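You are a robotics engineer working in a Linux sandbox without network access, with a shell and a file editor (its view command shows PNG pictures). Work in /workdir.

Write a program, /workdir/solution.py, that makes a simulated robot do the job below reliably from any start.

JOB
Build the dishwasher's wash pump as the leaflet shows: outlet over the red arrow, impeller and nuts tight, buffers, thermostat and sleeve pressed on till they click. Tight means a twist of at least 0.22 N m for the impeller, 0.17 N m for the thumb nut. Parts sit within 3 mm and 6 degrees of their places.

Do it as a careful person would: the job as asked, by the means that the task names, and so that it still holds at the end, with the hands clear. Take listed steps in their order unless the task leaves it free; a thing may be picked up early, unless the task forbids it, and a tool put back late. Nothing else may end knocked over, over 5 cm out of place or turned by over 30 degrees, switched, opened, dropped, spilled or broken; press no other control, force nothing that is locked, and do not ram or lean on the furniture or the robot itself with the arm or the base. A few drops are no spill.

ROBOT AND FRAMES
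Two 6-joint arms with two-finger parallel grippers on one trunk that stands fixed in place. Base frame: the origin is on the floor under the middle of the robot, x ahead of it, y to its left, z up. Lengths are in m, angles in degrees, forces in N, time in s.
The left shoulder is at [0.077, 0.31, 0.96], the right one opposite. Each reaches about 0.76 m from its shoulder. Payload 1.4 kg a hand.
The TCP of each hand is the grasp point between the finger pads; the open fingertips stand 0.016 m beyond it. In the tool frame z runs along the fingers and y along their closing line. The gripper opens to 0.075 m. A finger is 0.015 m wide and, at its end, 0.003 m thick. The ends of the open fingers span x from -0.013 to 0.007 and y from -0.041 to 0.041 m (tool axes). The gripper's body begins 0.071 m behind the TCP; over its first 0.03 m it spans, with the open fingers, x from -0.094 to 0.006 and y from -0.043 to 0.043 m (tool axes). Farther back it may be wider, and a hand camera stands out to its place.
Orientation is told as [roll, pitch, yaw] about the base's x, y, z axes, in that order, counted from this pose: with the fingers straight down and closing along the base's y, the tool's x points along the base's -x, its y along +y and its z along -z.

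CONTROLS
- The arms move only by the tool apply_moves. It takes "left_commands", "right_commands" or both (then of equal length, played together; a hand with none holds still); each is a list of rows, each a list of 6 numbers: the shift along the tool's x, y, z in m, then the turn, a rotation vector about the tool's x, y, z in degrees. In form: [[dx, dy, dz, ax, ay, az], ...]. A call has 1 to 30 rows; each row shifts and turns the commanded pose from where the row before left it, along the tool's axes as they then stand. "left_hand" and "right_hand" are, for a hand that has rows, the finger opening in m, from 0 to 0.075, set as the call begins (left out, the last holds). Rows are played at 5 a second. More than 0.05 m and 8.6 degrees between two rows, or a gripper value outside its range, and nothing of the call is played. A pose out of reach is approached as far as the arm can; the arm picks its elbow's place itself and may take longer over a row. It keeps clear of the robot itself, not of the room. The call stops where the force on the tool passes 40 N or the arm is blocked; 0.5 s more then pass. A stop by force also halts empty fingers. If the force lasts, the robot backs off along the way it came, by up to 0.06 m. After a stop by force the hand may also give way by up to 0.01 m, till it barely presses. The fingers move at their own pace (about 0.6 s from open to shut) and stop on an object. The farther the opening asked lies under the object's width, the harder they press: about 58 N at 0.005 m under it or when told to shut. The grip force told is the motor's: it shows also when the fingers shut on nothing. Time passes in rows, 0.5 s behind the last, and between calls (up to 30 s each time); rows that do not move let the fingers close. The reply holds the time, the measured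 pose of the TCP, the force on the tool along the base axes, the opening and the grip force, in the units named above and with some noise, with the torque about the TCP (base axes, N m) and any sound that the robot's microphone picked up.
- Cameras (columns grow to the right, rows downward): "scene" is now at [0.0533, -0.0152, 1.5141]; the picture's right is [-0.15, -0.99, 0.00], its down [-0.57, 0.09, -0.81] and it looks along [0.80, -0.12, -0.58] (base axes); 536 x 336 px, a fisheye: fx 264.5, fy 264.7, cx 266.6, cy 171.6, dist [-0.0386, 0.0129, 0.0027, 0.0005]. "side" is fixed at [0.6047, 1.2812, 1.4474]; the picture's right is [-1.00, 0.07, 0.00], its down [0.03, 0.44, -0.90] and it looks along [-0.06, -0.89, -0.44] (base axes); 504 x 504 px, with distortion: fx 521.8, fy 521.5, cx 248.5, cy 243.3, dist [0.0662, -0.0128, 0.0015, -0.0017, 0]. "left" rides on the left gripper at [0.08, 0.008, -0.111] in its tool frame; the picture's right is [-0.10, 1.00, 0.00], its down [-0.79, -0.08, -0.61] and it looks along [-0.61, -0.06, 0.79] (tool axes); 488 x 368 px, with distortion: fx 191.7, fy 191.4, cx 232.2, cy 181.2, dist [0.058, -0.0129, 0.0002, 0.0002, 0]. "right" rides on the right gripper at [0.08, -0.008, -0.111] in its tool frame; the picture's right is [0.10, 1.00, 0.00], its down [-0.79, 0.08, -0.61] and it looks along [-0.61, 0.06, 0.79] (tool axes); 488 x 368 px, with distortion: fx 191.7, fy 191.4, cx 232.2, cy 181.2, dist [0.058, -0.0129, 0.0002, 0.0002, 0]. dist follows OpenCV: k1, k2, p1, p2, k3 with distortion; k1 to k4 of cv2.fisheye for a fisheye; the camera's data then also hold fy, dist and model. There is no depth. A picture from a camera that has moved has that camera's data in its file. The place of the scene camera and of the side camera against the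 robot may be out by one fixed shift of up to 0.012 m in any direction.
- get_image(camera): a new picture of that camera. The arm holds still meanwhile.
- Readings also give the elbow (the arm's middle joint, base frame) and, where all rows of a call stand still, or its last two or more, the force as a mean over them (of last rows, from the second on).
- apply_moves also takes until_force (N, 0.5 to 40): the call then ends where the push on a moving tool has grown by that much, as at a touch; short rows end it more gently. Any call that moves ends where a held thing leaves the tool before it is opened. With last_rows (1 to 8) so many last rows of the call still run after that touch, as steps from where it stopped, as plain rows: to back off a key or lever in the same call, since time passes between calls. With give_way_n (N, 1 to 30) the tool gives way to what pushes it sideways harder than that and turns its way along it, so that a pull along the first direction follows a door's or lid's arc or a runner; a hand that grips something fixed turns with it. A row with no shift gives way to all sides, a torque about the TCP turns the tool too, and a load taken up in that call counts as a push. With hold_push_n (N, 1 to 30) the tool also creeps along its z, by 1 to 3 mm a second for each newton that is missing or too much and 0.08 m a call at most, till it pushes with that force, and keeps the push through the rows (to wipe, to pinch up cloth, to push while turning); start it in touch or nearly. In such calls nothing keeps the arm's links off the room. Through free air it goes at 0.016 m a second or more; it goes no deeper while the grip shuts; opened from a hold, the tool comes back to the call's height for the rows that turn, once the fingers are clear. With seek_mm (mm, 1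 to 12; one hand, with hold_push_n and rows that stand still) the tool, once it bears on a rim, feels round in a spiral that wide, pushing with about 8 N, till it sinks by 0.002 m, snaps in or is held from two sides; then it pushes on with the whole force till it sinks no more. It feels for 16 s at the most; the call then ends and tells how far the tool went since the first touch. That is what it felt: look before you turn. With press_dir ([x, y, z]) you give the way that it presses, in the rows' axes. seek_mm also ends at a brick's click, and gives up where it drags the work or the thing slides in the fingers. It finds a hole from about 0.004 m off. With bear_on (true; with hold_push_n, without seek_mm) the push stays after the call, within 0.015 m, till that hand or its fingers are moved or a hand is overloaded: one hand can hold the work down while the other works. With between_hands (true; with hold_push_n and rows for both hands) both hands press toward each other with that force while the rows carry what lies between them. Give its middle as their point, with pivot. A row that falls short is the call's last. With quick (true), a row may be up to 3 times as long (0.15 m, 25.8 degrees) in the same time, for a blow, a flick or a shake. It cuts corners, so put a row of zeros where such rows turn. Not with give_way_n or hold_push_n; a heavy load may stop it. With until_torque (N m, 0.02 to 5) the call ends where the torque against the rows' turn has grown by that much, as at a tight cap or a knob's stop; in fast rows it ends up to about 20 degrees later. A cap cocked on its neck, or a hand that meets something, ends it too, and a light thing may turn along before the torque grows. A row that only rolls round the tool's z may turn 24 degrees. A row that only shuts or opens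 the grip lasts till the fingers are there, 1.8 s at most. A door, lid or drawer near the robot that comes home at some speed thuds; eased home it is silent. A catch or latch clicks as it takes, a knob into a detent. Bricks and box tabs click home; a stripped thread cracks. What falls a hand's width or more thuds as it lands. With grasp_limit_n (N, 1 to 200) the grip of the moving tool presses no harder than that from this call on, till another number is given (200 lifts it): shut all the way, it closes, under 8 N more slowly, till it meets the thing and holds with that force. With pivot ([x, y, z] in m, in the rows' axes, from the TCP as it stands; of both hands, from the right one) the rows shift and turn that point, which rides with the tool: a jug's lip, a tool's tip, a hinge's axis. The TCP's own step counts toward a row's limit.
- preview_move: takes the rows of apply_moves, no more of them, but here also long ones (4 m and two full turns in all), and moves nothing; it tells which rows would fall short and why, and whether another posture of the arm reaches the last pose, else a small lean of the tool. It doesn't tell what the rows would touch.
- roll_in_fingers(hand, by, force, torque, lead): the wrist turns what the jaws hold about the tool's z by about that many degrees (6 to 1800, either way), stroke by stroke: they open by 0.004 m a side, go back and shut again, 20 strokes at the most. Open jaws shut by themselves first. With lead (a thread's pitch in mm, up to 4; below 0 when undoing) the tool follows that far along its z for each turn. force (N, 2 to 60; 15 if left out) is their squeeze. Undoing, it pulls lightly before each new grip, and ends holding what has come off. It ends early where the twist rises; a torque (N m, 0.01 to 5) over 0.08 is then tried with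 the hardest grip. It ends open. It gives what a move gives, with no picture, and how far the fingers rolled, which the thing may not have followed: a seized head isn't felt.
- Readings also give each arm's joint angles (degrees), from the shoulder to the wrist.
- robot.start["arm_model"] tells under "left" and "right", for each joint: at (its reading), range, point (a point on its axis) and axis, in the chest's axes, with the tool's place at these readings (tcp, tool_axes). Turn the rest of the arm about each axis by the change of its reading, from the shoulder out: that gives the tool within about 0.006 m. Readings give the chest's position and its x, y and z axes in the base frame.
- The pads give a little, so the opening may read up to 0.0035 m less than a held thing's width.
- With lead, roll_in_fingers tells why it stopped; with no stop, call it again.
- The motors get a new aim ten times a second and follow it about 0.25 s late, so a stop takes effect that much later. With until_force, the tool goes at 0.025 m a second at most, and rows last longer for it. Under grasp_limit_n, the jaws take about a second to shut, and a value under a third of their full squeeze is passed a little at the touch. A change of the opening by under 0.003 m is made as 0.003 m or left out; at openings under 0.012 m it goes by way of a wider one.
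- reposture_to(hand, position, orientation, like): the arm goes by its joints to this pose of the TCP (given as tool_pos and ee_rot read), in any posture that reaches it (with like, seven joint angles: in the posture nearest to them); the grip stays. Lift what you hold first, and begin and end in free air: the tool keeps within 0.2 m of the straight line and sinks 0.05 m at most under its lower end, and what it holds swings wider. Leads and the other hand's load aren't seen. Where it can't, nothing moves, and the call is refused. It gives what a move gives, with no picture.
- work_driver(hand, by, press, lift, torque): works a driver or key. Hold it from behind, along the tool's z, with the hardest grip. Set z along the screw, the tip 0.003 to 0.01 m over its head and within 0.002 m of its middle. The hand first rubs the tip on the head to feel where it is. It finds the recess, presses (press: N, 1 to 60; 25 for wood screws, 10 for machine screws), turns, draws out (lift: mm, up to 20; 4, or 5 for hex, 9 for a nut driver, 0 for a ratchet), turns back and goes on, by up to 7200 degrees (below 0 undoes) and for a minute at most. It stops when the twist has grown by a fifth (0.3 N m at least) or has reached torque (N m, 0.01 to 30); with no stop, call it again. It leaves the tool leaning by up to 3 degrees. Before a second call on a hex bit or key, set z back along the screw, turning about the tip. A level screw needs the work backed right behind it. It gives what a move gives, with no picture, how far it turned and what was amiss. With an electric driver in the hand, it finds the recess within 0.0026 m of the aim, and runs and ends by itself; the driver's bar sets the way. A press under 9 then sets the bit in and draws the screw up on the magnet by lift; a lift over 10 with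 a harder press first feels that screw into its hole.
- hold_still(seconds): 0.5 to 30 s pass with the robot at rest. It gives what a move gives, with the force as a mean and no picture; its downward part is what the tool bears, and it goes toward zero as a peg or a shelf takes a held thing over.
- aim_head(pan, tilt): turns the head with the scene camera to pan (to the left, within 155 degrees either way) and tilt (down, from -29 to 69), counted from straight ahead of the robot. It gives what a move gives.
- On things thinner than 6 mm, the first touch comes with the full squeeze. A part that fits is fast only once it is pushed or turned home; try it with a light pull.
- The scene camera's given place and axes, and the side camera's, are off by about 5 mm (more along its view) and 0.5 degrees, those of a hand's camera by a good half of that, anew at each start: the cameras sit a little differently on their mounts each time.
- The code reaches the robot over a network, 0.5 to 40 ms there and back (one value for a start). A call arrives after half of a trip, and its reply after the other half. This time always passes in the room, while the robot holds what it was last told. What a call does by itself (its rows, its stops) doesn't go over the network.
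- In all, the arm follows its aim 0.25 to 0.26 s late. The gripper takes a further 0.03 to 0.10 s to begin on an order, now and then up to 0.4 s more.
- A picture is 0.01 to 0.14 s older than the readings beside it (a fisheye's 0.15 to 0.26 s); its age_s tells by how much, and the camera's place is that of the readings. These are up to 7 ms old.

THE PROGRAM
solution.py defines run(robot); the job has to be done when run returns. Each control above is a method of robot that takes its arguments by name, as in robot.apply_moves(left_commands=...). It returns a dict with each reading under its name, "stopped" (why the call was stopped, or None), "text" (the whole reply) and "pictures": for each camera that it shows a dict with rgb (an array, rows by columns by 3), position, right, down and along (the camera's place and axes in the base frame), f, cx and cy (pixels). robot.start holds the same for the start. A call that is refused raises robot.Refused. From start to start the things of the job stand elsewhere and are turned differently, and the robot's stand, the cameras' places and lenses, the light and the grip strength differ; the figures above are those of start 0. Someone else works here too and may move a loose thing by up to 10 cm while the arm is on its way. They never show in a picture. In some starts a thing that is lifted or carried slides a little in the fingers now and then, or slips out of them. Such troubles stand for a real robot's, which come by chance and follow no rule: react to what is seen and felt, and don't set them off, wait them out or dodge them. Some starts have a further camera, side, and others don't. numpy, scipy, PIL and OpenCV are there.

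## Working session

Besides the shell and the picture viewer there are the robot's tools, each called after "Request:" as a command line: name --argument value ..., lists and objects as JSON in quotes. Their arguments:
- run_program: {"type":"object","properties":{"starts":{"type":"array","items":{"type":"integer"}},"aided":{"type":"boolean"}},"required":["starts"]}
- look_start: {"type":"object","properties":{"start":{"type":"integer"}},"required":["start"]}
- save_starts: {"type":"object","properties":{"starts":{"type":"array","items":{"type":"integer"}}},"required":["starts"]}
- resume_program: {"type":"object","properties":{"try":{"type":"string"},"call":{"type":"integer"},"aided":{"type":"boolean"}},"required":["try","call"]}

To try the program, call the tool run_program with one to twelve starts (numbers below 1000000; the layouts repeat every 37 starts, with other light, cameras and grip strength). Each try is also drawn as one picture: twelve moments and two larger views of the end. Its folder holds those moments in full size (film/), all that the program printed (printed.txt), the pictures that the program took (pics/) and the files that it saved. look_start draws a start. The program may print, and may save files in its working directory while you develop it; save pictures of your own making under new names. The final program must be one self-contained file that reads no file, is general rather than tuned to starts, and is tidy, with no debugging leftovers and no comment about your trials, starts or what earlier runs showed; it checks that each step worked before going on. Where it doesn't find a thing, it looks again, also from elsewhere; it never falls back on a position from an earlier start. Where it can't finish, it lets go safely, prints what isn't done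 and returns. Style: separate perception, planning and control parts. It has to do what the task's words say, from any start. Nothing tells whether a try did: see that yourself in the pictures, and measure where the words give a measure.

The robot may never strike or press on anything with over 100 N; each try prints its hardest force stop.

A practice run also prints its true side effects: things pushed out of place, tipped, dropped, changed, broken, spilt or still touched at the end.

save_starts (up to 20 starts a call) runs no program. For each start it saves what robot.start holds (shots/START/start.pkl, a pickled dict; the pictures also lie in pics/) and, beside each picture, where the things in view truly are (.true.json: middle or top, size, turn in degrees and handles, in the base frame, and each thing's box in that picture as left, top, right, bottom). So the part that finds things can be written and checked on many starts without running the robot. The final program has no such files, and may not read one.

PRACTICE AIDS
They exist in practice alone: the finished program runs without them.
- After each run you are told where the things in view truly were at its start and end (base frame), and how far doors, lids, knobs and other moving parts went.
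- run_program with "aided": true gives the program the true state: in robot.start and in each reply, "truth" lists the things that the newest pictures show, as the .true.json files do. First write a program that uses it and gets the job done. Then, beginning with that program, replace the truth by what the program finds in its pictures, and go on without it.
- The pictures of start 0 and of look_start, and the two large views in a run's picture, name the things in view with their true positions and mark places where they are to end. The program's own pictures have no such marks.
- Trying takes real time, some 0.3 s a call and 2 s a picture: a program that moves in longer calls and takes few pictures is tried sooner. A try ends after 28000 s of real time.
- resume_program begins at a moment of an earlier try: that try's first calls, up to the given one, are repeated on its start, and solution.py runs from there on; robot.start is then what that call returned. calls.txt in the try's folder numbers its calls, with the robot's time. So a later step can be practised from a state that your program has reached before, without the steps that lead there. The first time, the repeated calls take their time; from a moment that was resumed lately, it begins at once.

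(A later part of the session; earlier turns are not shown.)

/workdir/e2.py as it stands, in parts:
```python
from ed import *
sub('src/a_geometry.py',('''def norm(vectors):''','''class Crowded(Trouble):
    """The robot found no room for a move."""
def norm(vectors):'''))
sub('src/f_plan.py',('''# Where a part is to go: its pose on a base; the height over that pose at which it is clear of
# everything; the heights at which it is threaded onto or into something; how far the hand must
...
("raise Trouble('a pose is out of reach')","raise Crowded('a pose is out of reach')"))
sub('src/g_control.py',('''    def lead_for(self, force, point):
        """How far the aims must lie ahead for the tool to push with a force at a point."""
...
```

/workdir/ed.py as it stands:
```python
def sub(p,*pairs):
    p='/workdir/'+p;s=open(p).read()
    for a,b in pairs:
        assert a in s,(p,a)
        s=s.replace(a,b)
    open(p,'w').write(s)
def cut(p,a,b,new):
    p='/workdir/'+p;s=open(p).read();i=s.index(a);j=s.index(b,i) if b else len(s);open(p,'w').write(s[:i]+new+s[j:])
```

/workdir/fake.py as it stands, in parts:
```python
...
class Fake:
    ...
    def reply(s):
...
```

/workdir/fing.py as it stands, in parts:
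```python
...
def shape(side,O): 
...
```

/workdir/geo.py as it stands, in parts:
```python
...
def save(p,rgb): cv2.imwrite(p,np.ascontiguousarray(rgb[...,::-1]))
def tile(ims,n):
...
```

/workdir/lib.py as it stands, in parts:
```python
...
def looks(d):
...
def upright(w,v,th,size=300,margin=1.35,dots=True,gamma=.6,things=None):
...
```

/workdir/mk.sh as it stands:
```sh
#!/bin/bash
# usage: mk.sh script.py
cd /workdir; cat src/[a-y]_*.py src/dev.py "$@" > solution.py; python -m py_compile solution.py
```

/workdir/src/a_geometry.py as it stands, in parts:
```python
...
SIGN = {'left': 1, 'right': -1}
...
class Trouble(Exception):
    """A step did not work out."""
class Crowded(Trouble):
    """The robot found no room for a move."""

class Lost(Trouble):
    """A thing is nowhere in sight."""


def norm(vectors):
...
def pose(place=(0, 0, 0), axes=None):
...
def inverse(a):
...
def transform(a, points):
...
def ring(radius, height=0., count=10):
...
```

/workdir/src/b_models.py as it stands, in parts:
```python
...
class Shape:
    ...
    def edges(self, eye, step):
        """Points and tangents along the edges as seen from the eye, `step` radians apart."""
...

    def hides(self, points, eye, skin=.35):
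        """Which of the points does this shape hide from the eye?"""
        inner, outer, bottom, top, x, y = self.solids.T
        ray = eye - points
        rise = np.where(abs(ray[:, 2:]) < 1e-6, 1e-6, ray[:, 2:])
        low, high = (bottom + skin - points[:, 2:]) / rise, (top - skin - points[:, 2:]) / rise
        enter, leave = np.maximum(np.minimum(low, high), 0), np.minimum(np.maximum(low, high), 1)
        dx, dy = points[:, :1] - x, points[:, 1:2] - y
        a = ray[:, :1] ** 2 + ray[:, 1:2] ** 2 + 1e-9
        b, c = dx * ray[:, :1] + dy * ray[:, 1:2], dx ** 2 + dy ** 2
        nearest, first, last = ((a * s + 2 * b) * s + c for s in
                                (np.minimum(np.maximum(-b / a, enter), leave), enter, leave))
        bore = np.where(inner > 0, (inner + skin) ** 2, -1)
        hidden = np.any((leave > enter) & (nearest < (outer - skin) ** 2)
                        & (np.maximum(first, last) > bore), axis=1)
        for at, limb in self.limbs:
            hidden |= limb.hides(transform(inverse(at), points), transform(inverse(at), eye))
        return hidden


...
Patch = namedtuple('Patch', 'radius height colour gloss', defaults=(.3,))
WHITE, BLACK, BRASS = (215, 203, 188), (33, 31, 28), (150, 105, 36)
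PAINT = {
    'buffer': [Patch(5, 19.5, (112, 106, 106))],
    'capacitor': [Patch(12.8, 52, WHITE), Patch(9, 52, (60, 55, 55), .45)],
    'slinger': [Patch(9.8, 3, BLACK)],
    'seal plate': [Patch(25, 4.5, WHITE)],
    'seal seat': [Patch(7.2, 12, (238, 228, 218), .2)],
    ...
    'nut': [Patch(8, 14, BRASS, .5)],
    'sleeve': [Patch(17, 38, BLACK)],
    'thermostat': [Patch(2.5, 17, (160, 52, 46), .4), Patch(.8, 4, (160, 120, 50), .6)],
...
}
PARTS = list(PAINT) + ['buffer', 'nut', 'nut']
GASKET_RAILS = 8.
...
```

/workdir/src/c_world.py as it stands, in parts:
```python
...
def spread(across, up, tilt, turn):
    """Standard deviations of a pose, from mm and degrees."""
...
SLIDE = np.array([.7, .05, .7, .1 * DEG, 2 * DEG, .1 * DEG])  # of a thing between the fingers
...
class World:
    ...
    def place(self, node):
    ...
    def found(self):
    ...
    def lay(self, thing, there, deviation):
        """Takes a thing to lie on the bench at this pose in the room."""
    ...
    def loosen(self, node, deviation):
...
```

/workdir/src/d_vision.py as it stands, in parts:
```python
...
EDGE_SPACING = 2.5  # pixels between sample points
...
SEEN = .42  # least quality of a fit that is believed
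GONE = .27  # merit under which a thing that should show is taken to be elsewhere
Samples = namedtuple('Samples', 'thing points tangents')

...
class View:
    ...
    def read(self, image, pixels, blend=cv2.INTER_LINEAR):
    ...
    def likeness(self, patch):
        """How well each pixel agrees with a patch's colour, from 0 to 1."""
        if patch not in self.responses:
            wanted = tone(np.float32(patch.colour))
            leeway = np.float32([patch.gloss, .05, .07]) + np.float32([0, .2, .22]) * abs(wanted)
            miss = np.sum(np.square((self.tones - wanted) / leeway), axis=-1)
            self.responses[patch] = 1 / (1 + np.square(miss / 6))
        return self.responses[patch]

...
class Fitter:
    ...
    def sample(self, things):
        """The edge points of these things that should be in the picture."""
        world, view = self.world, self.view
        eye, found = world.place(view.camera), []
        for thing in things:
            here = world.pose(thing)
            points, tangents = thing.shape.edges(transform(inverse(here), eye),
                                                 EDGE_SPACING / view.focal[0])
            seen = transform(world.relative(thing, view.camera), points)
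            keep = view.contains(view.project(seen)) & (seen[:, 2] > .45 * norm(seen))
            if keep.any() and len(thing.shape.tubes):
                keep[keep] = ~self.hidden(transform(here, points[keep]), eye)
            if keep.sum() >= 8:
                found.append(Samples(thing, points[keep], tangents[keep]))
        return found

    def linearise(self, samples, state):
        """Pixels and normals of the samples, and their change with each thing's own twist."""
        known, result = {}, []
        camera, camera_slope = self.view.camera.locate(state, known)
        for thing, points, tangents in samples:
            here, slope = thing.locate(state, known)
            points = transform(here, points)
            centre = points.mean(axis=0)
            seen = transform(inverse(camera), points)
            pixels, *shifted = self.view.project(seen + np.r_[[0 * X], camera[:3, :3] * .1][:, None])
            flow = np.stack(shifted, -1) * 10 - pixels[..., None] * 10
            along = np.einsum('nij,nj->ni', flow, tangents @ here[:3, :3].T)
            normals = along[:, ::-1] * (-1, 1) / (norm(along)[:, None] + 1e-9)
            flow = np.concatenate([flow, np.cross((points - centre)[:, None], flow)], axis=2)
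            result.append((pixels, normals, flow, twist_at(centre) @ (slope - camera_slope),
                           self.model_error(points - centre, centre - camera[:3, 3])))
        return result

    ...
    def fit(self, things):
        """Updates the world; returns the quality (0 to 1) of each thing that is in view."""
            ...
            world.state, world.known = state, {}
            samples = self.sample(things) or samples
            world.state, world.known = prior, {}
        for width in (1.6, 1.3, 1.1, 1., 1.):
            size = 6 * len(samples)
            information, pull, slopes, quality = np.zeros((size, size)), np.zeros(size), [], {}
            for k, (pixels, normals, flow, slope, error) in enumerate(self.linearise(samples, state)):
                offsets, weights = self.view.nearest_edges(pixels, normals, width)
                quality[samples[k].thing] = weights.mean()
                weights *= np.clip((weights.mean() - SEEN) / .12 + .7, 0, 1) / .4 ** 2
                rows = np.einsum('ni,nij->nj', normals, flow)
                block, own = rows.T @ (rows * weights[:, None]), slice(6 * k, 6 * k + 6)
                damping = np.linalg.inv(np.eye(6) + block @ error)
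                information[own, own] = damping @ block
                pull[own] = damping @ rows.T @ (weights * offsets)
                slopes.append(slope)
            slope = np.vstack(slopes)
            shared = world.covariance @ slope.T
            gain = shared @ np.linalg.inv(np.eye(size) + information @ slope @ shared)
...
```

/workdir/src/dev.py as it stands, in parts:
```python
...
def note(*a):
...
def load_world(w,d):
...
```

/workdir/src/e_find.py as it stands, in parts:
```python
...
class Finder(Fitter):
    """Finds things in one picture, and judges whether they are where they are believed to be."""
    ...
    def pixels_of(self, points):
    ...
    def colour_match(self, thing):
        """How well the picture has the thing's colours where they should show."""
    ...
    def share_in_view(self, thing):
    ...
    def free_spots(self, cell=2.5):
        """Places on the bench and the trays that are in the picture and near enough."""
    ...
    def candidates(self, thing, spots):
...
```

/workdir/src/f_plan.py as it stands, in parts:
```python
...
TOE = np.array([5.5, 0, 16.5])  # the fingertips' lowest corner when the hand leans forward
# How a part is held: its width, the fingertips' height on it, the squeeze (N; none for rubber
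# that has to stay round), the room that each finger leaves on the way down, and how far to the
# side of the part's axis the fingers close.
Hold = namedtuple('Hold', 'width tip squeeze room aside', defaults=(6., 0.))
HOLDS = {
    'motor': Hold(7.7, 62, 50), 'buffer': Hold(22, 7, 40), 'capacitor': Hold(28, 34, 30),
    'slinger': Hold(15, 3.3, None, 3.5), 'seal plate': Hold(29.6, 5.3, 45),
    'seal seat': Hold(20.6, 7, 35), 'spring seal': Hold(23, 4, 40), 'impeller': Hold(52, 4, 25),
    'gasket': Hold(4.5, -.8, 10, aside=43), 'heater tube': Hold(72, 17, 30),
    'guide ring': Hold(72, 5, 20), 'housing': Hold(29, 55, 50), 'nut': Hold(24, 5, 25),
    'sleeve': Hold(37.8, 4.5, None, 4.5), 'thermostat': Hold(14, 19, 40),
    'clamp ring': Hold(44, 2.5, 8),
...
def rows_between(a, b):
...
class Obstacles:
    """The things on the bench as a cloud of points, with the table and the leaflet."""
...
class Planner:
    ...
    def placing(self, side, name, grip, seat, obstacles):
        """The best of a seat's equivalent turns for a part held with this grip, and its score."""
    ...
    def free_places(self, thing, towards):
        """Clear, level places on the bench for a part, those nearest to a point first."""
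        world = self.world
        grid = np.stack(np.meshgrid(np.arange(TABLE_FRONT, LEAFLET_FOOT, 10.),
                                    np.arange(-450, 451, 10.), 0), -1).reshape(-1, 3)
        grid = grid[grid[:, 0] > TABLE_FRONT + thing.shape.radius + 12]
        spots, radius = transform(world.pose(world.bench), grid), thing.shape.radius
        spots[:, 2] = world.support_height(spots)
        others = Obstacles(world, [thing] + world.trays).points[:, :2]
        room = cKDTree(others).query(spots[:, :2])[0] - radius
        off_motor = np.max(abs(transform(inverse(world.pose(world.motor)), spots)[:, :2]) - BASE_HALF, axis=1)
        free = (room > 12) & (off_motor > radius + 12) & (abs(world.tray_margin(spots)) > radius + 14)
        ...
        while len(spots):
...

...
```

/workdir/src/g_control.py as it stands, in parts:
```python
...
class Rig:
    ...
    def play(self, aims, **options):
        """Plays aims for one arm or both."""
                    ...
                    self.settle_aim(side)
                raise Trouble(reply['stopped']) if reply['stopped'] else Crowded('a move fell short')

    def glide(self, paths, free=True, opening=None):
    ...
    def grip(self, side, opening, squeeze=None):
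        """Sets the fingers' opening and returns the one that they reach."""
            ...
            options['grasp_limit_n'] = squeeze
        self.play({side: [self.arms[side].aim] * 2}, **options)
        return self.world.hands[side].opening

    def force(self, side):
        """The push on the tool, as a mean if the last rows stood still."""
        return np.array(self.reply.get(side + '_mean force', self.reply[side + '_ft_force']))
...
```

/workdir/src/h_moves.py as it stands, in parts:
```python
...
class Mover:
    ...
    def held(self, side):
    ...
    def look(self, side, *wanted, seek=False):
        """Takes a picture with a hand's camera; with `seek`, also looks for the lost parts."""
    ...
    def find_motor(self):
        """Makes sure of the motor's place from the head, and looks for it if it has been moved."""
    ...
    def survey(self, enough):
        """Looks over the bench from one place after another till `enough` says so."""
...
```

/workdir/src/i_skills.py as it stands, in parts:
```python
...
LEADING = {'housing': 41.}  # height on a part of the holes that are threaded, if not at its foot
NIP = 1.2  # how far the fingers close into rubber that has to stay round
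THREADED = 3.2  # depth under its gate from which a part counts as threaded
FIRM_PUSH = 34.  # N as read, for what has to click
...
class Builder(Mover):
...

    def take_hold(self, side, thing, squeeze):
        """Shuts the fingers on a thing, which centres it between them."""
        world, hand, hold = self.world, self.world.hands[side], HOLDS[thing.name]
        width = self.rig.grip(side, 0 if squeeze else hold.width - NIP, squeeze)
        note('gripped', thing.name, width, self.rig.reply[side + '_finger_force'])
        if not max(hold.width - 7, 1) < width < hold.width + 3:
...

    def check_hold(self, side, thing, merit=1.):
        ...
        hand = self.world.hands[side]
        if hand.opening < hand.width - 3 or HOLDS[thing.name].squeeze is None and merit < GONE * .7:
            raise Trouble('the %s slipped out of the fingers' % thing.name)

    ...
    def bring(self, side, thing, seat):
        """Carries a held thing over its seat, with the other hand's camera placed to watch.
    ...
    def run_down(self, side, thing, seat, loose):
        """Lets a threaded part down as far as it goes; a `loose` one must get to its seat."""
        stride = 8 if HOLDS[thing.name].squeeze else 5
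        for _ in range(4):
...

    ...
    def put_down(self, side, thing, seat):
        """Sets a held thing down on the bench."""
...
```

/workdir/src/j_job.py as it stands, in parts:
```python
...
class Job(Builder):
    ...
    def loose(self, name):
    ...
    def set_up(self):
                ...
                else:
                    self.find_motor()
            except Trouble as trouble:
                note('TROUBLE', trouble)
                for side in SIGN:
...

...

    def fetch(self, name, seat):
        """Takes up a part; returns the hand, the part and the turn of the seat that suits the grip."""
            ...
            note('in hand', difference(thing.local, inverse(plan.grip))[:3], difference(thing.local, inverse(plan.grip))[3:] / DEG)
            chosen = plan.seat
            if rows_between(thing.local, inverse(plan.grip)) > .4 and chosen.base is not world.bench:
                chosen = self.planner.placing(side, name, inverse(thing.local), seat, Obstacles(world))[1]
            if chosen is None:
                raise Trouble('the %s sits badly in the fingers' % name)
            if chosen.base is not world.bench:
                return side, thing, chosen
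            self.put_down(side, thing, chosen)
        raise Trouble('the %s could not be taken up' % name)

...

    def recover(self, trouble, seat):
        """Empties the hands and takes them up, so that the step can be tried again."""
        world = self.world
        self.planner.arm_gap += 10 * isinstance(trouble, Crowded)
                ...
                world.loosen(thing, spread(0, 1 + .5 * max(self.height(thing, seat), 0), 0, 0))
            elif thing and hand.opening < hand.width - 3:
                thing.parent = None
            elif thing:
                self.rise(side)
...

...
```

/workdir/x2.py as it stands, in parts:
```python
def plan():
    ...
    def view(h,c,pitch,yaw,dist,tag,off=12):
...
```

View /workdir/v/a.png

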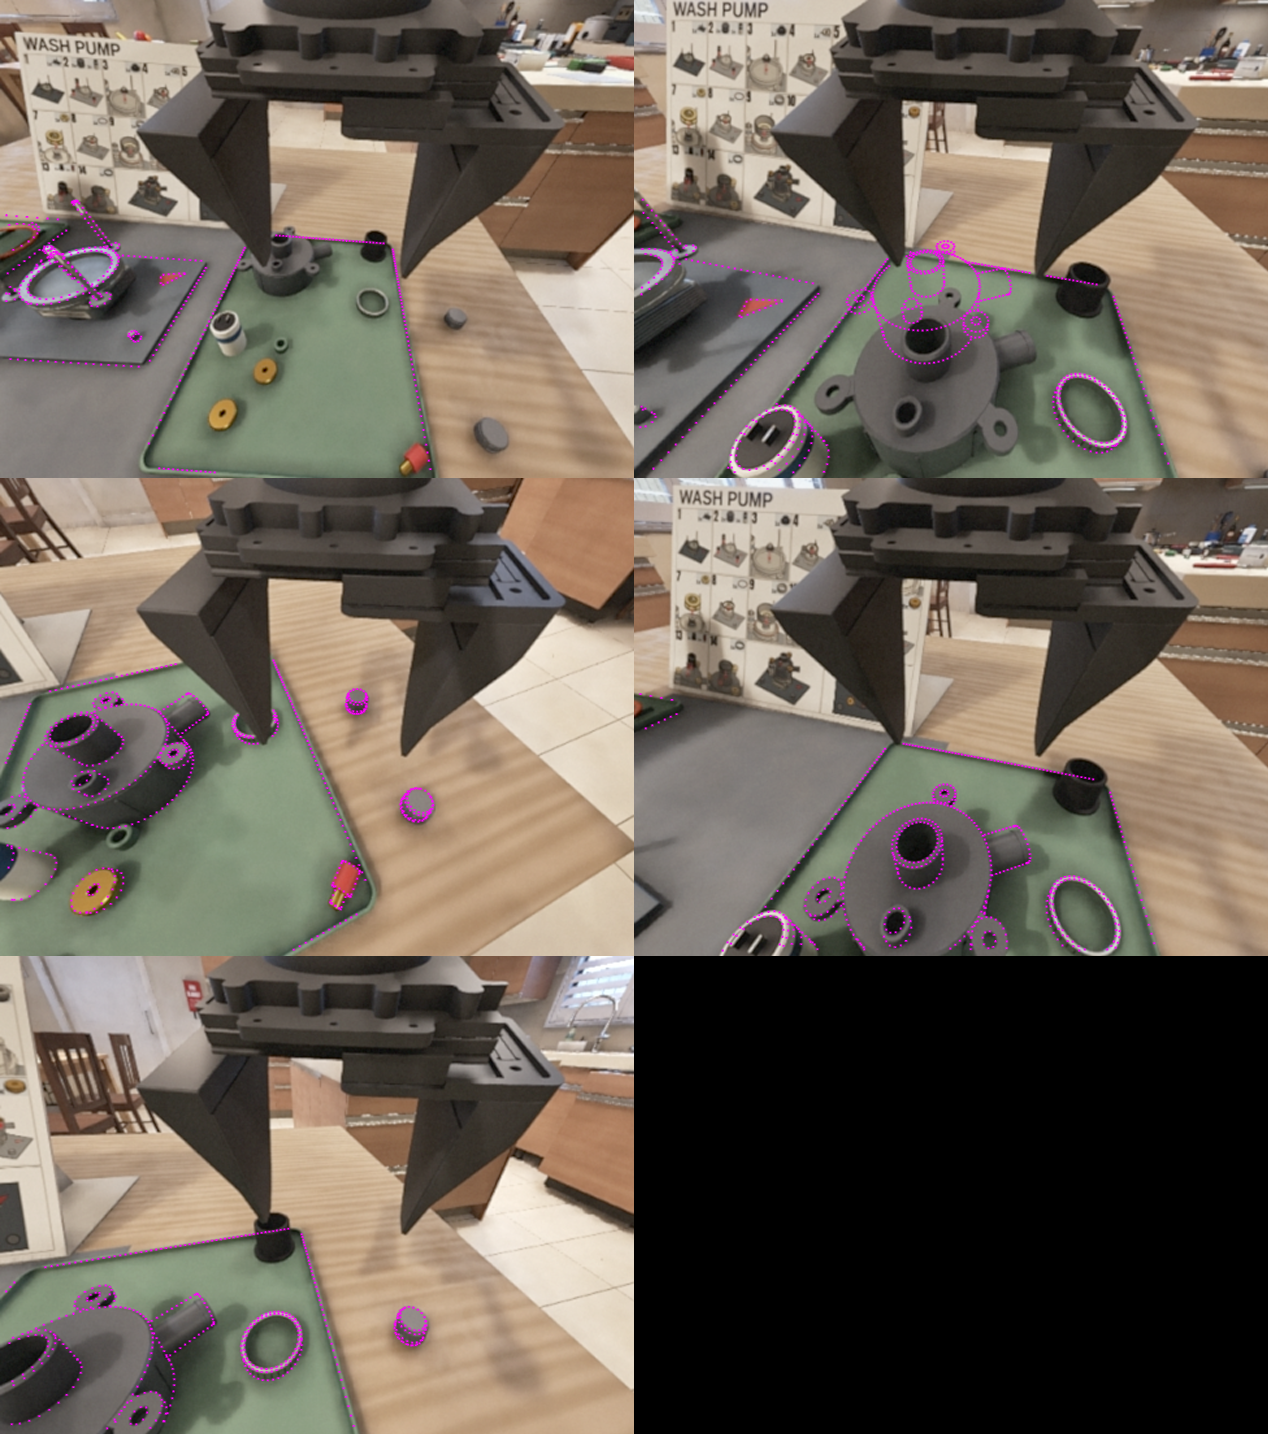

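```bash
cd /workdir && cat > e1.py <<'E'
from ed import *
sub('src/b_models.py',
('''    def hides(self, points, eye, skin=.35):
        """Which of the points does this shape hide from the eye?"""
''','''    def on_outline(self, points, tangents, eye):
        """Which edge points have something else than this shape on one side, seen from the eye?"""
        rays = points - eye
        across = np.cross(rays, tangents)
        across *= 1.2 / (norm(across)[:, None] + 1e-9)
        return ~np.all([self.hides(eye + 2 * (rays + way * across), eye) for way in (1, -1)], axis=0)

    def hides(self, points, eye, skin=.35):
        """Which of the points does this shape hide from the eye?"""
'''),
("PARTS = list(PAINT)","DULL = {'slinger': .25, 'sleeve': .25, 'housing': .5}  # how well edges show inside a dark part's outline\nPARTS = list(PAINT)"))
sub('src/d_vision.py',
("Samples = namedtuple('Samples', 'thing points tangents')","Samples = namedtuple('Samples', 'thing points tangents plainness')"),
('''            here = world.pose(thing)
            points, tangents = thing.shape.edges(transform(inverse(here), eye),
                                                 EDGE_SPACING / view.focal[0])
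''','''            here = world.pose(thing)
            own_eye = transform(inverse(here), eye)
            points, tangents = thing.shape.edges(own_eye, EDGE_SPACING / view.focal[0])
'''),
('''                found.append(Samples(thing, points[keep], tangents[keep]))
''','''                points, tangents, plainness = points[keep], tangents[keep], np.ones(keep.sum())
                if thing.name in DULL:
                    plainness[~thing.shape.on_outline(points, tangents, own_eye)] = DULL[thing.name]
                found.append(Samples(thing, points, tangents, plainness))
'''),
("        for thing, points, tangents in samples:","        for thing, points, tangents, _ in samples:"),
('''                quality[samples[k].thing] = weights.mean()
                weights *= np.clip((weights.mean() - SEEN) / .12 + .7, 0, 1) / .4 ** 2
''','''                quality[samples[k].thing] = mean = np.average(weights, weights=samples[k].plainness)
                weights *= np.clip((mean - SEEN) / .12 + .7, 0, 1) / .4 ** 2
'''))
E
python e1.py; export OMP_NUM_THREADS=1; cat det1.py; cat > q1.py <<'E'
from lib import *
ims=[]
for n,w,v,wanted,a,b in looks('013_start4'):
    if n in (9,12,68,77):
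        load_world(w,b);v=v()
        if v.camera.name!='right': continue
        F=Finder(w,v);th=next(p for p in w.parts if p.name=='sleeve')
        g=w.pose(w.trays[1])@pose((104.5,-84,4))
        w.lay(th,g,spread(8,.3,.3,0));q=F.fit([th]);print(n,q.get(th),F.colour_match(th),F.share_in_view(th),w.place(th),th.local[:3,3])
        pts=transform(w.pose(th),ring(17,38));print(v.read(v.rgb,F.pixels_of(pts)[None])[0].mean(0))
        ims+= [upright(w,v,th,300,dots=False),upright(w,v,th,300)]
        th.parent=None
        print([(m,t[:3,3]) for m,_,t,_ in F.candidates(th,F.free_spots())])
save('v/a.png',tile(ims,4))
E
python q1.py
```

```text
from lib import *
ims=[]
DS=['007_start2','007_start3']+[f'008_start{s}' for s in (31,22,8,15,29,11,33,20)]
for d in DS[int(sys.argv[1])::int(sys.argv[2])]:
    s=int(d.split('start')[1]);w,rig,pics=replay(d);fn={h:Node(w,'f',w.hands[h],pose(),np.zeros(6),finger_outline(h)) for h in SIGN};log=[];t0=time.time()
    for h in SIGN: Fitter(w,View(rig.robot.start['pictures'][h],w.cameras[h])).fit([fn[h]])
    n=0;cnt=[];V=[]
    for h,v in pics:
        F=Finder(w,v)
        if h=='scene':
            find_bench(w,v);w.put(w.motor,w.bench,pose(),spread(14,.05,.02,2));qm=F.fit([w.motor]);continue
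        n+=1
        if n>8: break
        F.fit([fn[h]]);F.fit(w.trays)
        for t in w.found()[3:]: F.fit([t])
        F.find([t for t in w.parts if t.parent is None]);cnt.append(len(w.found())-3)
        if n in(1,2): V.append(overlay(w,v,w.found(),(60,120,428,368),1.3))
    T=truth_poses(s);mt=[c for nm,c,t in T if nm=='motor'][0]
    P=[(t.name,transform(w.pose(t),t.shape.middle)) for t in w.parts if t.parent is not None]
    A=[];B=[];bad=[]
    for nm,p in P:
        c=[c for n2,c,t in T if n2==nm]
        if c: A.append(p);B.append(min(c,key=lambda c:norm(c-p)))
    A=np.array(A);B=np.array(B);names=[nm for nm,p in P if any(n2==nm for n2,_,_ in T)];k=norm(A-B)<30
    R=Rotation.align_vectors((B[k]-B[k].mean(0))*[1,1,0],(A[k]-A[k].mean(0))*[1,1,0])[0].as_matrix();E=(A-A[k].mean(0))@R.T+B[k].mean(0)-B
    print(s,cnt,'motor q',list(qm.values()),'missing',[t.name for t in w.parts if t.parent is None],'bad',[(nm,e.round(1)) for nm,e in zip(names,E) if norm(e)>3],'med',np.median(norm(E)).round(2),round(time.time()-t0));ims+=V
save(f'v/a{sys.argv[1]}.png',tile(ims,4))
9 0.6765197011359383 0.3619515 1.0 [ 630.39 -413.94  743.99] [ 107.53 -377.89    3.99]
[37.43 29.06 20.55]
[]
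12 0.5627290956493367 0.37630993 1.0 [ 653.06 -413.95  744.  ] [ 123.25 -383.82    4.  ]
[17.16 13.08  9.68]
[]
68 0.19210014209472628 0.7433359 1.0 [ 624.52 -410.43  744.64] [  99.31 -375.7     4.64]
[16.91 15.95 14.13]
[(np.float64(0.47713819723741646), array([ 655.82, -422.43,  743.98]))]
77 0.5533932955991295 0.50841784 0.9423076923076923 [ 650.92 -422.58  744.73] [ 125.67 -387.25    4.73]
[26.91 21.02 15.85]
[(np.float64(0.4839078327958749), array([ 654.15, -422.77,  743.96]))]
```

View /workdir/v/a.png

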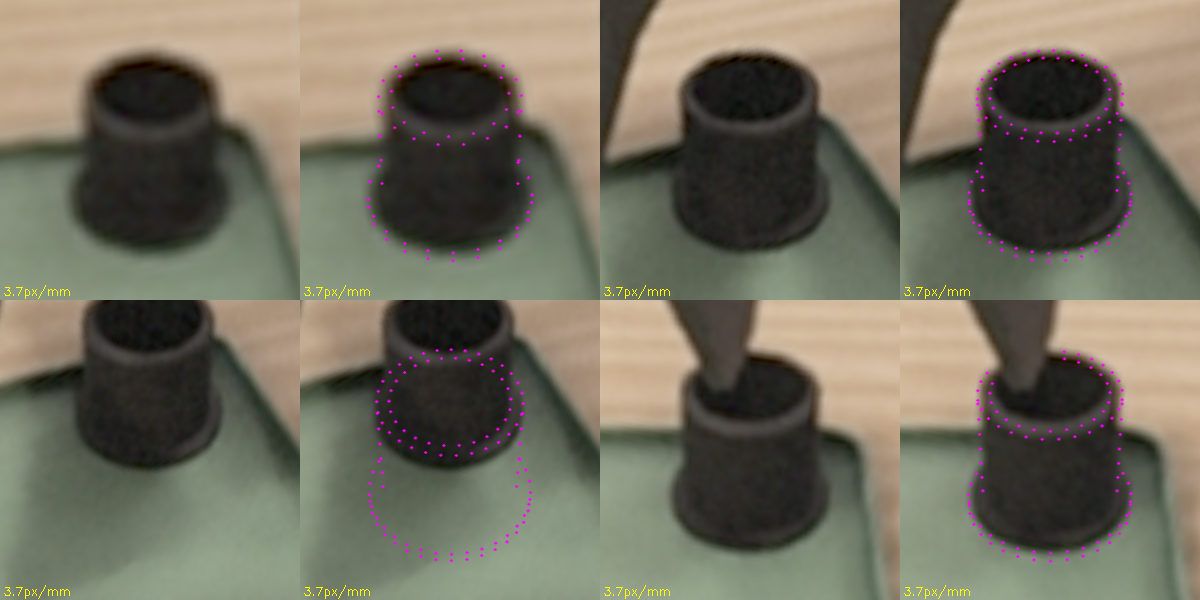

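```bash
cd /workdir && cat > e1.py <<'E'
from ed import *
sub('src/b_models.py',("(33, 31, 28)","(28, 26, 23)"),("'slinger': [Patch(9.8, 3, BLACK)]","'slinger': [Patch(9.3, 3, BLACK, .4)]"),("'sleeve': [Patch(17, 38, BLACK)]","'sleeve': [Patch(15.8, 24, BLACK, .4)]"))
sub('src/d_vision.py',("            leeway = np.float32([patch.gloss, .05, .07]) + np.float32([0, .2, .22]) * abs(wanted)\n",
"            grain = 1 / np.mean(patch.colour)\n            leeway = np.float32([patch.gloss, .045 + grain, .065 + grain]) + np.float32([0, .2, .22]) * abs(wanted)\n"))
sub('src/a_geometry.py',('''class Lost(Trouble):''','''class Slipped(Trouble):
    """A held thing has left the fingers, or seems to have."""


class Lost(Trouble):'''))
sub('src/g_control.py',('''                raise Trouble(reply['stopped']) if reply['stopped'] else Crowded('a move fell short')
''','''                if not reply['stopped']:
                    raise Crowded('a move fell short')
                raise (Slipped if 'left the tool' in reply['stopped'] else Trouble)(reply['stopped'])
'''),
('''        self.play({side: [self.arms[side].aim] * 2}, **options)
''','''        try:
            self.play({side: [self.arms[side].aim] * 2}, **options)
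        except Slipped:
            self.play({side: [self.arms[side].aim] * 2}, **options)
'''))
sub('src/f_plan.py',('''# How a part is held: its width, the fingertips' height on it, the squeeze (N; none for rubber
# that has to stay round), the room that each finger leaves on the way down, and how far to the
# side of the part's axis the fingers close.
Hold = namedtuple('Hold', 'width tip squeeze room aside', defaults=(6., 0.))
''','''# How a part is held: its width, the fingertips' height on it, the squeeze (N), the room that
# each finger leaves on the way down, how far to the side of the part's axis the fingers close,
# and, for rubber that has to stay round, how little they close into it.
Hold = namedtuple('Hold', 'width tip squeeze room aside nip', defaults=(6., 0., 0.))
'''),
("Hold(15, 3.3, None, 3.5)","Hold(15, 3.3, 10, 3.5, nip=.7)"),("Hold(37.8, 4.5, None, 4.5)","Hold(37.8, 4.5, 10, 4.5, nip=1.5)"))
sub('src/i_skills.py',
("NIP = 1.2  # how far the fingers close into rubber that has to stay round\n",""),
('''    def take_hold(self, side, thing, squeeze):''','''    def nip(self, side, hold):
        """Closes the fingers just a little into a piece of rubber; returns their opening."""
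        asked = wanted = hold.width - hold.nip
        for retry in range(6):
            if retry:
                self.rig.grip(side, hold.width + 3.5)
            width = self.rig.grip(side, asked, hold.squeeze)
            note('nip', asked, width, self.rig.reply[side + '_finger_force'])
            if abs(width - wanted) < .25 + .2 * hold.nip:
                break
            asked += .5 * np.clip(wanted - width, -1, 1)
        return width

    def take_hold(self, side, thing, squeeze):'''),
("        width = self.rig.grip(side, 0 if squeeze else hold.width - NIP, squeeze)\n","        width = self.nip(side, hold) if hold.nip else self.rig.grip(side, 0, squeeze)\n"),
('''HOLDS[thing.name].squeeze is None and merit < GONE * .7:
            raise Trouble(''','''HOLDS[thing.name].nip and merit < GONE * .7:
            raise Slipped('''),
("        stride = 8 if HOLDS[thing.name].squeeze else 5","        stride = 5 if HOLDS[thing.name].nip else 8"))
sub('src/j_job.py',
('''            elif thing and hand.opening < hand.width - 3:
                thing.parent = None
''','''            elif thing and not self.still_holds(side, thing):
                thing.parent = None
            elif thing and isinstance(trouble, Slipped):
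                return
'''),
('''    def recover(self, trouble, seat):
        """Empties the hands and takes them up, so that the step can be tried again."""
''','''    def still_holds(self, side, thing):
        hand = self.world.hands[side]
        if hand.opening < hand.width - 3:
            return False
        self.world.loosen(thing, SLIDE)
        return self.look(side, thing).get(thing, 0) > GONE * .7 or not HOLDS[thing.name].nip

    def recover(self, trouble, seat):
        """Empties the hands and takes them up, so that the step can be tried again. A part that
        only seemed to have slipped stays in the hand."""
'''),
('''        world = self.world
        for _ in range(5):
            self.survey(lambda: self.loose(name))
''','''        world = self.world
        for side in SIGN:
            if self.held(side):
                return side, self.held(side), self.seat_to_suit(side, self.held(side), seat)
        for _ in range(5):
            self.survey(lambda: self.loose(name))
'''),
('''            chosen = plan.seat
            if rows_between(thing.local, inverse(plan.grip)) > .4 and chosen.base is not world.bench:
                chosen = self.planner.placing(side, name, inverse(thing.local), seat, Obstacles(world))[1]
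            if chosen is None:
                raise Trouble('the %s sits badly in the fingers' % name)
            if chosen.base is not world.bench:
                return side, thing, chosen
            self.put_down(side, thing, chosen)
''','''            if plan.seat.base is world.bench:
                self.put_down(side, thing, plan.seat)
            elif rows_between(thing.local, inverse(plan.grip)) < .4:
                return side, thing, plan.seat
            else:
                return side, thing, self.seat_to_suit(side, thing, seat)
'''),
('''    def fetch(self, name, seat):''','''    def seat_to_suit(self, side, thing, seat):
        """The turn of a seat that suits the way in which a part sits in the hand."""
        chosen = self.planner.placing(side, thing.name, inverse(thing.local), seat, Obstacles(self.world))[1]
        if chosen is None:
            raise Trouble('the %s sits badly in the fingers' % thing.name)
        return chosen

    def fetch(self, name, seat):'''),
('''                self.find_motor()
                self.bring(side, thing, seat)
''','''                self.find_motor()
                self.bring(side, thing, self.seat_to_suit(side, thing, seat))
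'''))
E
python e1.py; grep -n 'squeeze' src/*.py | grep -v '^src/i_skills.*running' | head -20; export OMP_NUM_THREADS=1 OPENBLAS_NUM_THREADS=1; (python det1.py 0 2 > o0.txt 2>&1 & python det1.py 1 2 > o1.txt 2>&1; wait; cut -c1-260 o0.txt o1.txt)
```

```text
src/f_plan.py:7:# How a part is held: its width, the fingertips' height on it, the squeeze (N), the room that
src/f_plan.py:10:Hold = namedtuple('Hold', 'width tip squeeze room aside nip', defaults=(6., 0., 0.))
src/g_control.py:128:    def grip(self, side, opening, squeeze=None):
src/g_control.py:131:        if squeeze:
src/g_control.py:132:            options['grasp_limit_n'] = squeeze
src/i_skills.py:9:# How a part is screwed on: the squeeze while it runs and for the last bit, and the torque (as
src/i_skills.py:69:        self.take_hold(side, thing, HOLDS[thing.name].squeeze)
src/i_skills.py:78:            width = self.rig.grip(side, asked, hold.squeeze)
src/i_skills.py:85:    def take_hold(self, side, thing, squeeze):
src/i_skills.py:88:        width = self.nip(side, hold) if hold.nip else self.rig.grip(side, 0, squeeze)
src/i_skills.py:298:        def regrip(squeeze):
src/i_skills.py:302:            self.take_hold(side, thing, squeeze)
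src/i_skills.py:325:            regrip(thread.final_squeeze)
src/i_skills.py:327:        rig.grip(side, 0, thread.final_squeeze)
2 [8, 18, 18, 18, 18, 18, 18, 18] motor q [np.float64(0.6025256832182163)] missing [] bad [('slinger', array([-2.7,  2.8,  0.8])), ('seal seat', array([-2.5,  1.7,  0.5])), ('impeller', array([-2.7, -1.5,  1. ])), ('gasket', array([ 9.9, -9.1, -7.7]))] med 1.5
31 [8, 15, 15, 15, 15, 16, 16, 16] motor q [np.float64(0.6296850487187989)] missing ['nut', 'nut'] bad [('thermostat', array([ 0.5, -3.3, -0.2]))] med 1.78 11
8 [8, 17, 17, 17, 17, 17, 17, 17] motor q [np.float64(0.6197254203641043)] missing ['buffer'] bad [('slinger', array([-0.1,  3.2, -0.5])), ('nut', array([ 0.5, -4.5, -1.6]))] med 2.25 10
29 [8, 18, 18, 18, 18, 18, 18, 18] motor q [np.float64(0.5905376261431446)] missing [] bad [('impeller', array([ 0.5, -3. ,  0.6])), ('thermostat', array([-0.5,  3.6, -0.2]))] med 2.17 9
33 [7, 14, 14, 14] motor q [np.float64(0.5538519230596912)] missing ['housing', 'buffer', 'nut', 'nut'] bad [('capacitor', array([-0.5,  4.1, -0.2])), ('seal plate', array([ 1.9, -2.3,  0. ])), ('spring seal', array([ 226.5, -743.9,    3.9])), ('impeller', arr
3 [8, 17, 17, 18, 18, 18, 18, 18] motor q [np.float64(0.6064741633020634)] missing [] bad [('slinger', array([-0.2,  3.2,  0.4])), ('heater tube', array([ 0.4,  3. , -0.2])), ('clamp ring', array([-0.3, -3.5, -0.3])), ('nut', array([-0.1, -3.6, -0.1])), ('nut'
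22 [8, 18, 18, 18, 18, 18, 18, 18] motor q [np.float64(0.6265636964104181)] missing [] bad [('capacitor', array([-0. , -3. ,  0.4])), ('slinger', array([-1.7,  5.9, -0.4])), ('seal plate', array([0.5, 3.3, 0.3])), ('seal seat', array([-0.1,  3.2,  0.3])), ('he
15 [8, 17, 17, 17, 17, 17, 17, 17] motor q [np.float64(0.553174587395102)] missing ['nut'] bad [] med 0.6 9
11 [7, 14, 14, 15, 15, 15, 16, 17] motor q [np.float64(0.6203992681734322)] missing ['nut'] bad [('gasket', array([ 1.2,  2.9, -0.2])), ('thermostat', array([-2.7, -9.4,  0. ]))] med 1.52 13
20 [8, 15, 15, 17] motor q [np.float64(0.6388222938535861)] missing ['nut'] bad [('seal seat', array([ 275.6, -108.6,    4. ])), ('clamp ring', array([ 0.4, -3.1, -0.1]))] med 1.64 8
```

```bash
cd /workdir && echo '{"15":[3,4,8,11,12],"7":[4,8,11,15,16,17],"3":[4,8,11,13],"9":[3,4,8,11,16,17],"2":[3,4,8,11,15,14]}' > todo.json; ./mk.sh x7.py; export OMP_NUM_THREADS=1 OPENBLAS_NUM_THREADS=1; timeout 500 python fake.py x7.py "(520,20)" 2>&1 | tail -3; grep -E 'TROUBLE|FAILED|END|Error' tmp/start999/notes.txt | head
```

```text
210.80000000000044 88
TypeError: setup.<locals>.press() takes 4 positional arguments but 5 were given
 170  210.8 END 12.10 12.17
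```

```bash
cd /workdir && cat fake.py | cut -c1-220
```

```text
# kinematic stand-in: no pictures, no contacts
from lib import *
import lib,pl1
class Fake:
    class Refused(Exception): pass
    def __init__(s):
        s.start=start(0);s.q={h:reported_joints(s.start,h) for h in SIGN};s.cmd={h:forward(h,s.q[h]) for h in SIGN};s.o={h:75 for h in SIGN};s.t=0;s.want=20;s.pics=0
    def reply(s):
        r={'stopped':None,'text':'','clock':s.t}
        for h,g in SIGN.items():
            T=forward(h,s.q[h]);q=s.q[h]/DEG
            r.update({h+'_tool_pos':T[:3,3]/1000,h+'_ee_rot':Rotation.from_matrix(T[:3,:3]@FINGERS_DOWN).as_euler('xyz',degrees=True),h+'_joint angles':[-g*q[0],q[1],0,q[2]+90,q[3]+90,g*q[4]+90,g*q[5]],h+'_grip_width':s.
        return r
    def apply_moves(s,**k):
        n=0
        for h in SIGN:
            for row in k.get(h+'_commands',[]):
                s.cmd[h]=s.cmd[h]@pose(np.array(row[:3])*1000,rotation(np.array(row[3:])*DEG));a=solve_joints(h,s.cmd[h])[0];s.q[h]=np.clip(s.q[h],a-FRICTION,a+FRICTION);n=len(k[h+'_commands'])
            if h+'_hand' in k: s.o[h]=k[h+'_hand']*1000 or s.want
        s.t+=n*.2+.5;return s.reply()
    def get_image(s,**k): return {"pictures":s.start["pictures"]}
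    def reposture_to(s,hand,**k): s.cmd[hand]=forward(hand,s.q[hand]);return s.reply()
    def hold_still(s,**k): return s.reply()
def setup(G,m,sh):
    R=Fake();M=G['Mover'];th=G['Builder'].take_hold
    def find_bench(self):
        v=pl1.virtual(m,sh);w=self.world;load_world(w,dump_world(v));w.covariance*=1e-4;w.covariance+=np.eye(len(w.state))*1e-10
        for h in SIGN: R.q[h]=w.hands[h].q;R.cmd[h]=forward(h,R.q[h]);self.rig.arms[h].aim=R.q[h]
        self.rig.take(R.reply())
    def look(self,side,*wanted,seek=False): R.pics+=1;return {t:.7 for t in wanted}
    def take(self,side,thing,sq): R.want=HOLDS[thing.name].width;R.turns=getattr(R,'turns',0)+1;return th(self,side,thing,sq)
    pr=G['Builder'].press
    def press(self,side,point,most):
        t=self.tool(side);pr(self,side,point,4);self.rig.clicks+=most>30;self.slide(side,t)
    lg=G['Builder'].let_go
    def let_go(self,side,thing,seat):
        lg(self,side,thing,seat)
        if seat.gate: thing.local=self.as_turned(thing,seat).local;self.world.known={}
    G['Builder'].press=press;G['Builder'].let_go=let_go;G['Rig'].twist=lambda self,side:.45*(R.turns%4==0 or np.random.rand()<.2);M.find_motor=lambda self:None
    M.find_bench=find_bench;M.look=look;G['Builder'].take_hold=take
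    return R
if __name__=='__main__':
    exec(open(sys.argv[1]).read(),lib.__dict__);R=setup(lib.__dict__,eval(sys.argv[2]),(0,0));os.chdir('/workdir/tmp/start999');lib.run(R);print(R.t,R.pics)
```

```bash
cd /workdir && sed -i 's/def press(self,side,point,most):/def press(self,side,point,most,*a):/' fake.py; export OMP_NUM_THREADS=1 OPENBLAS_NUM_THREADS=1; timeout 500 python fake.py x7.py "(520,20)" 2>&1 | tail -3; grep -E 'TROUBLE|FAILED|END|Error' tmp/start999/notes.txt | head
```

```text
608.4999999999973 250
 463  608.5 END 36.94 36.51
```

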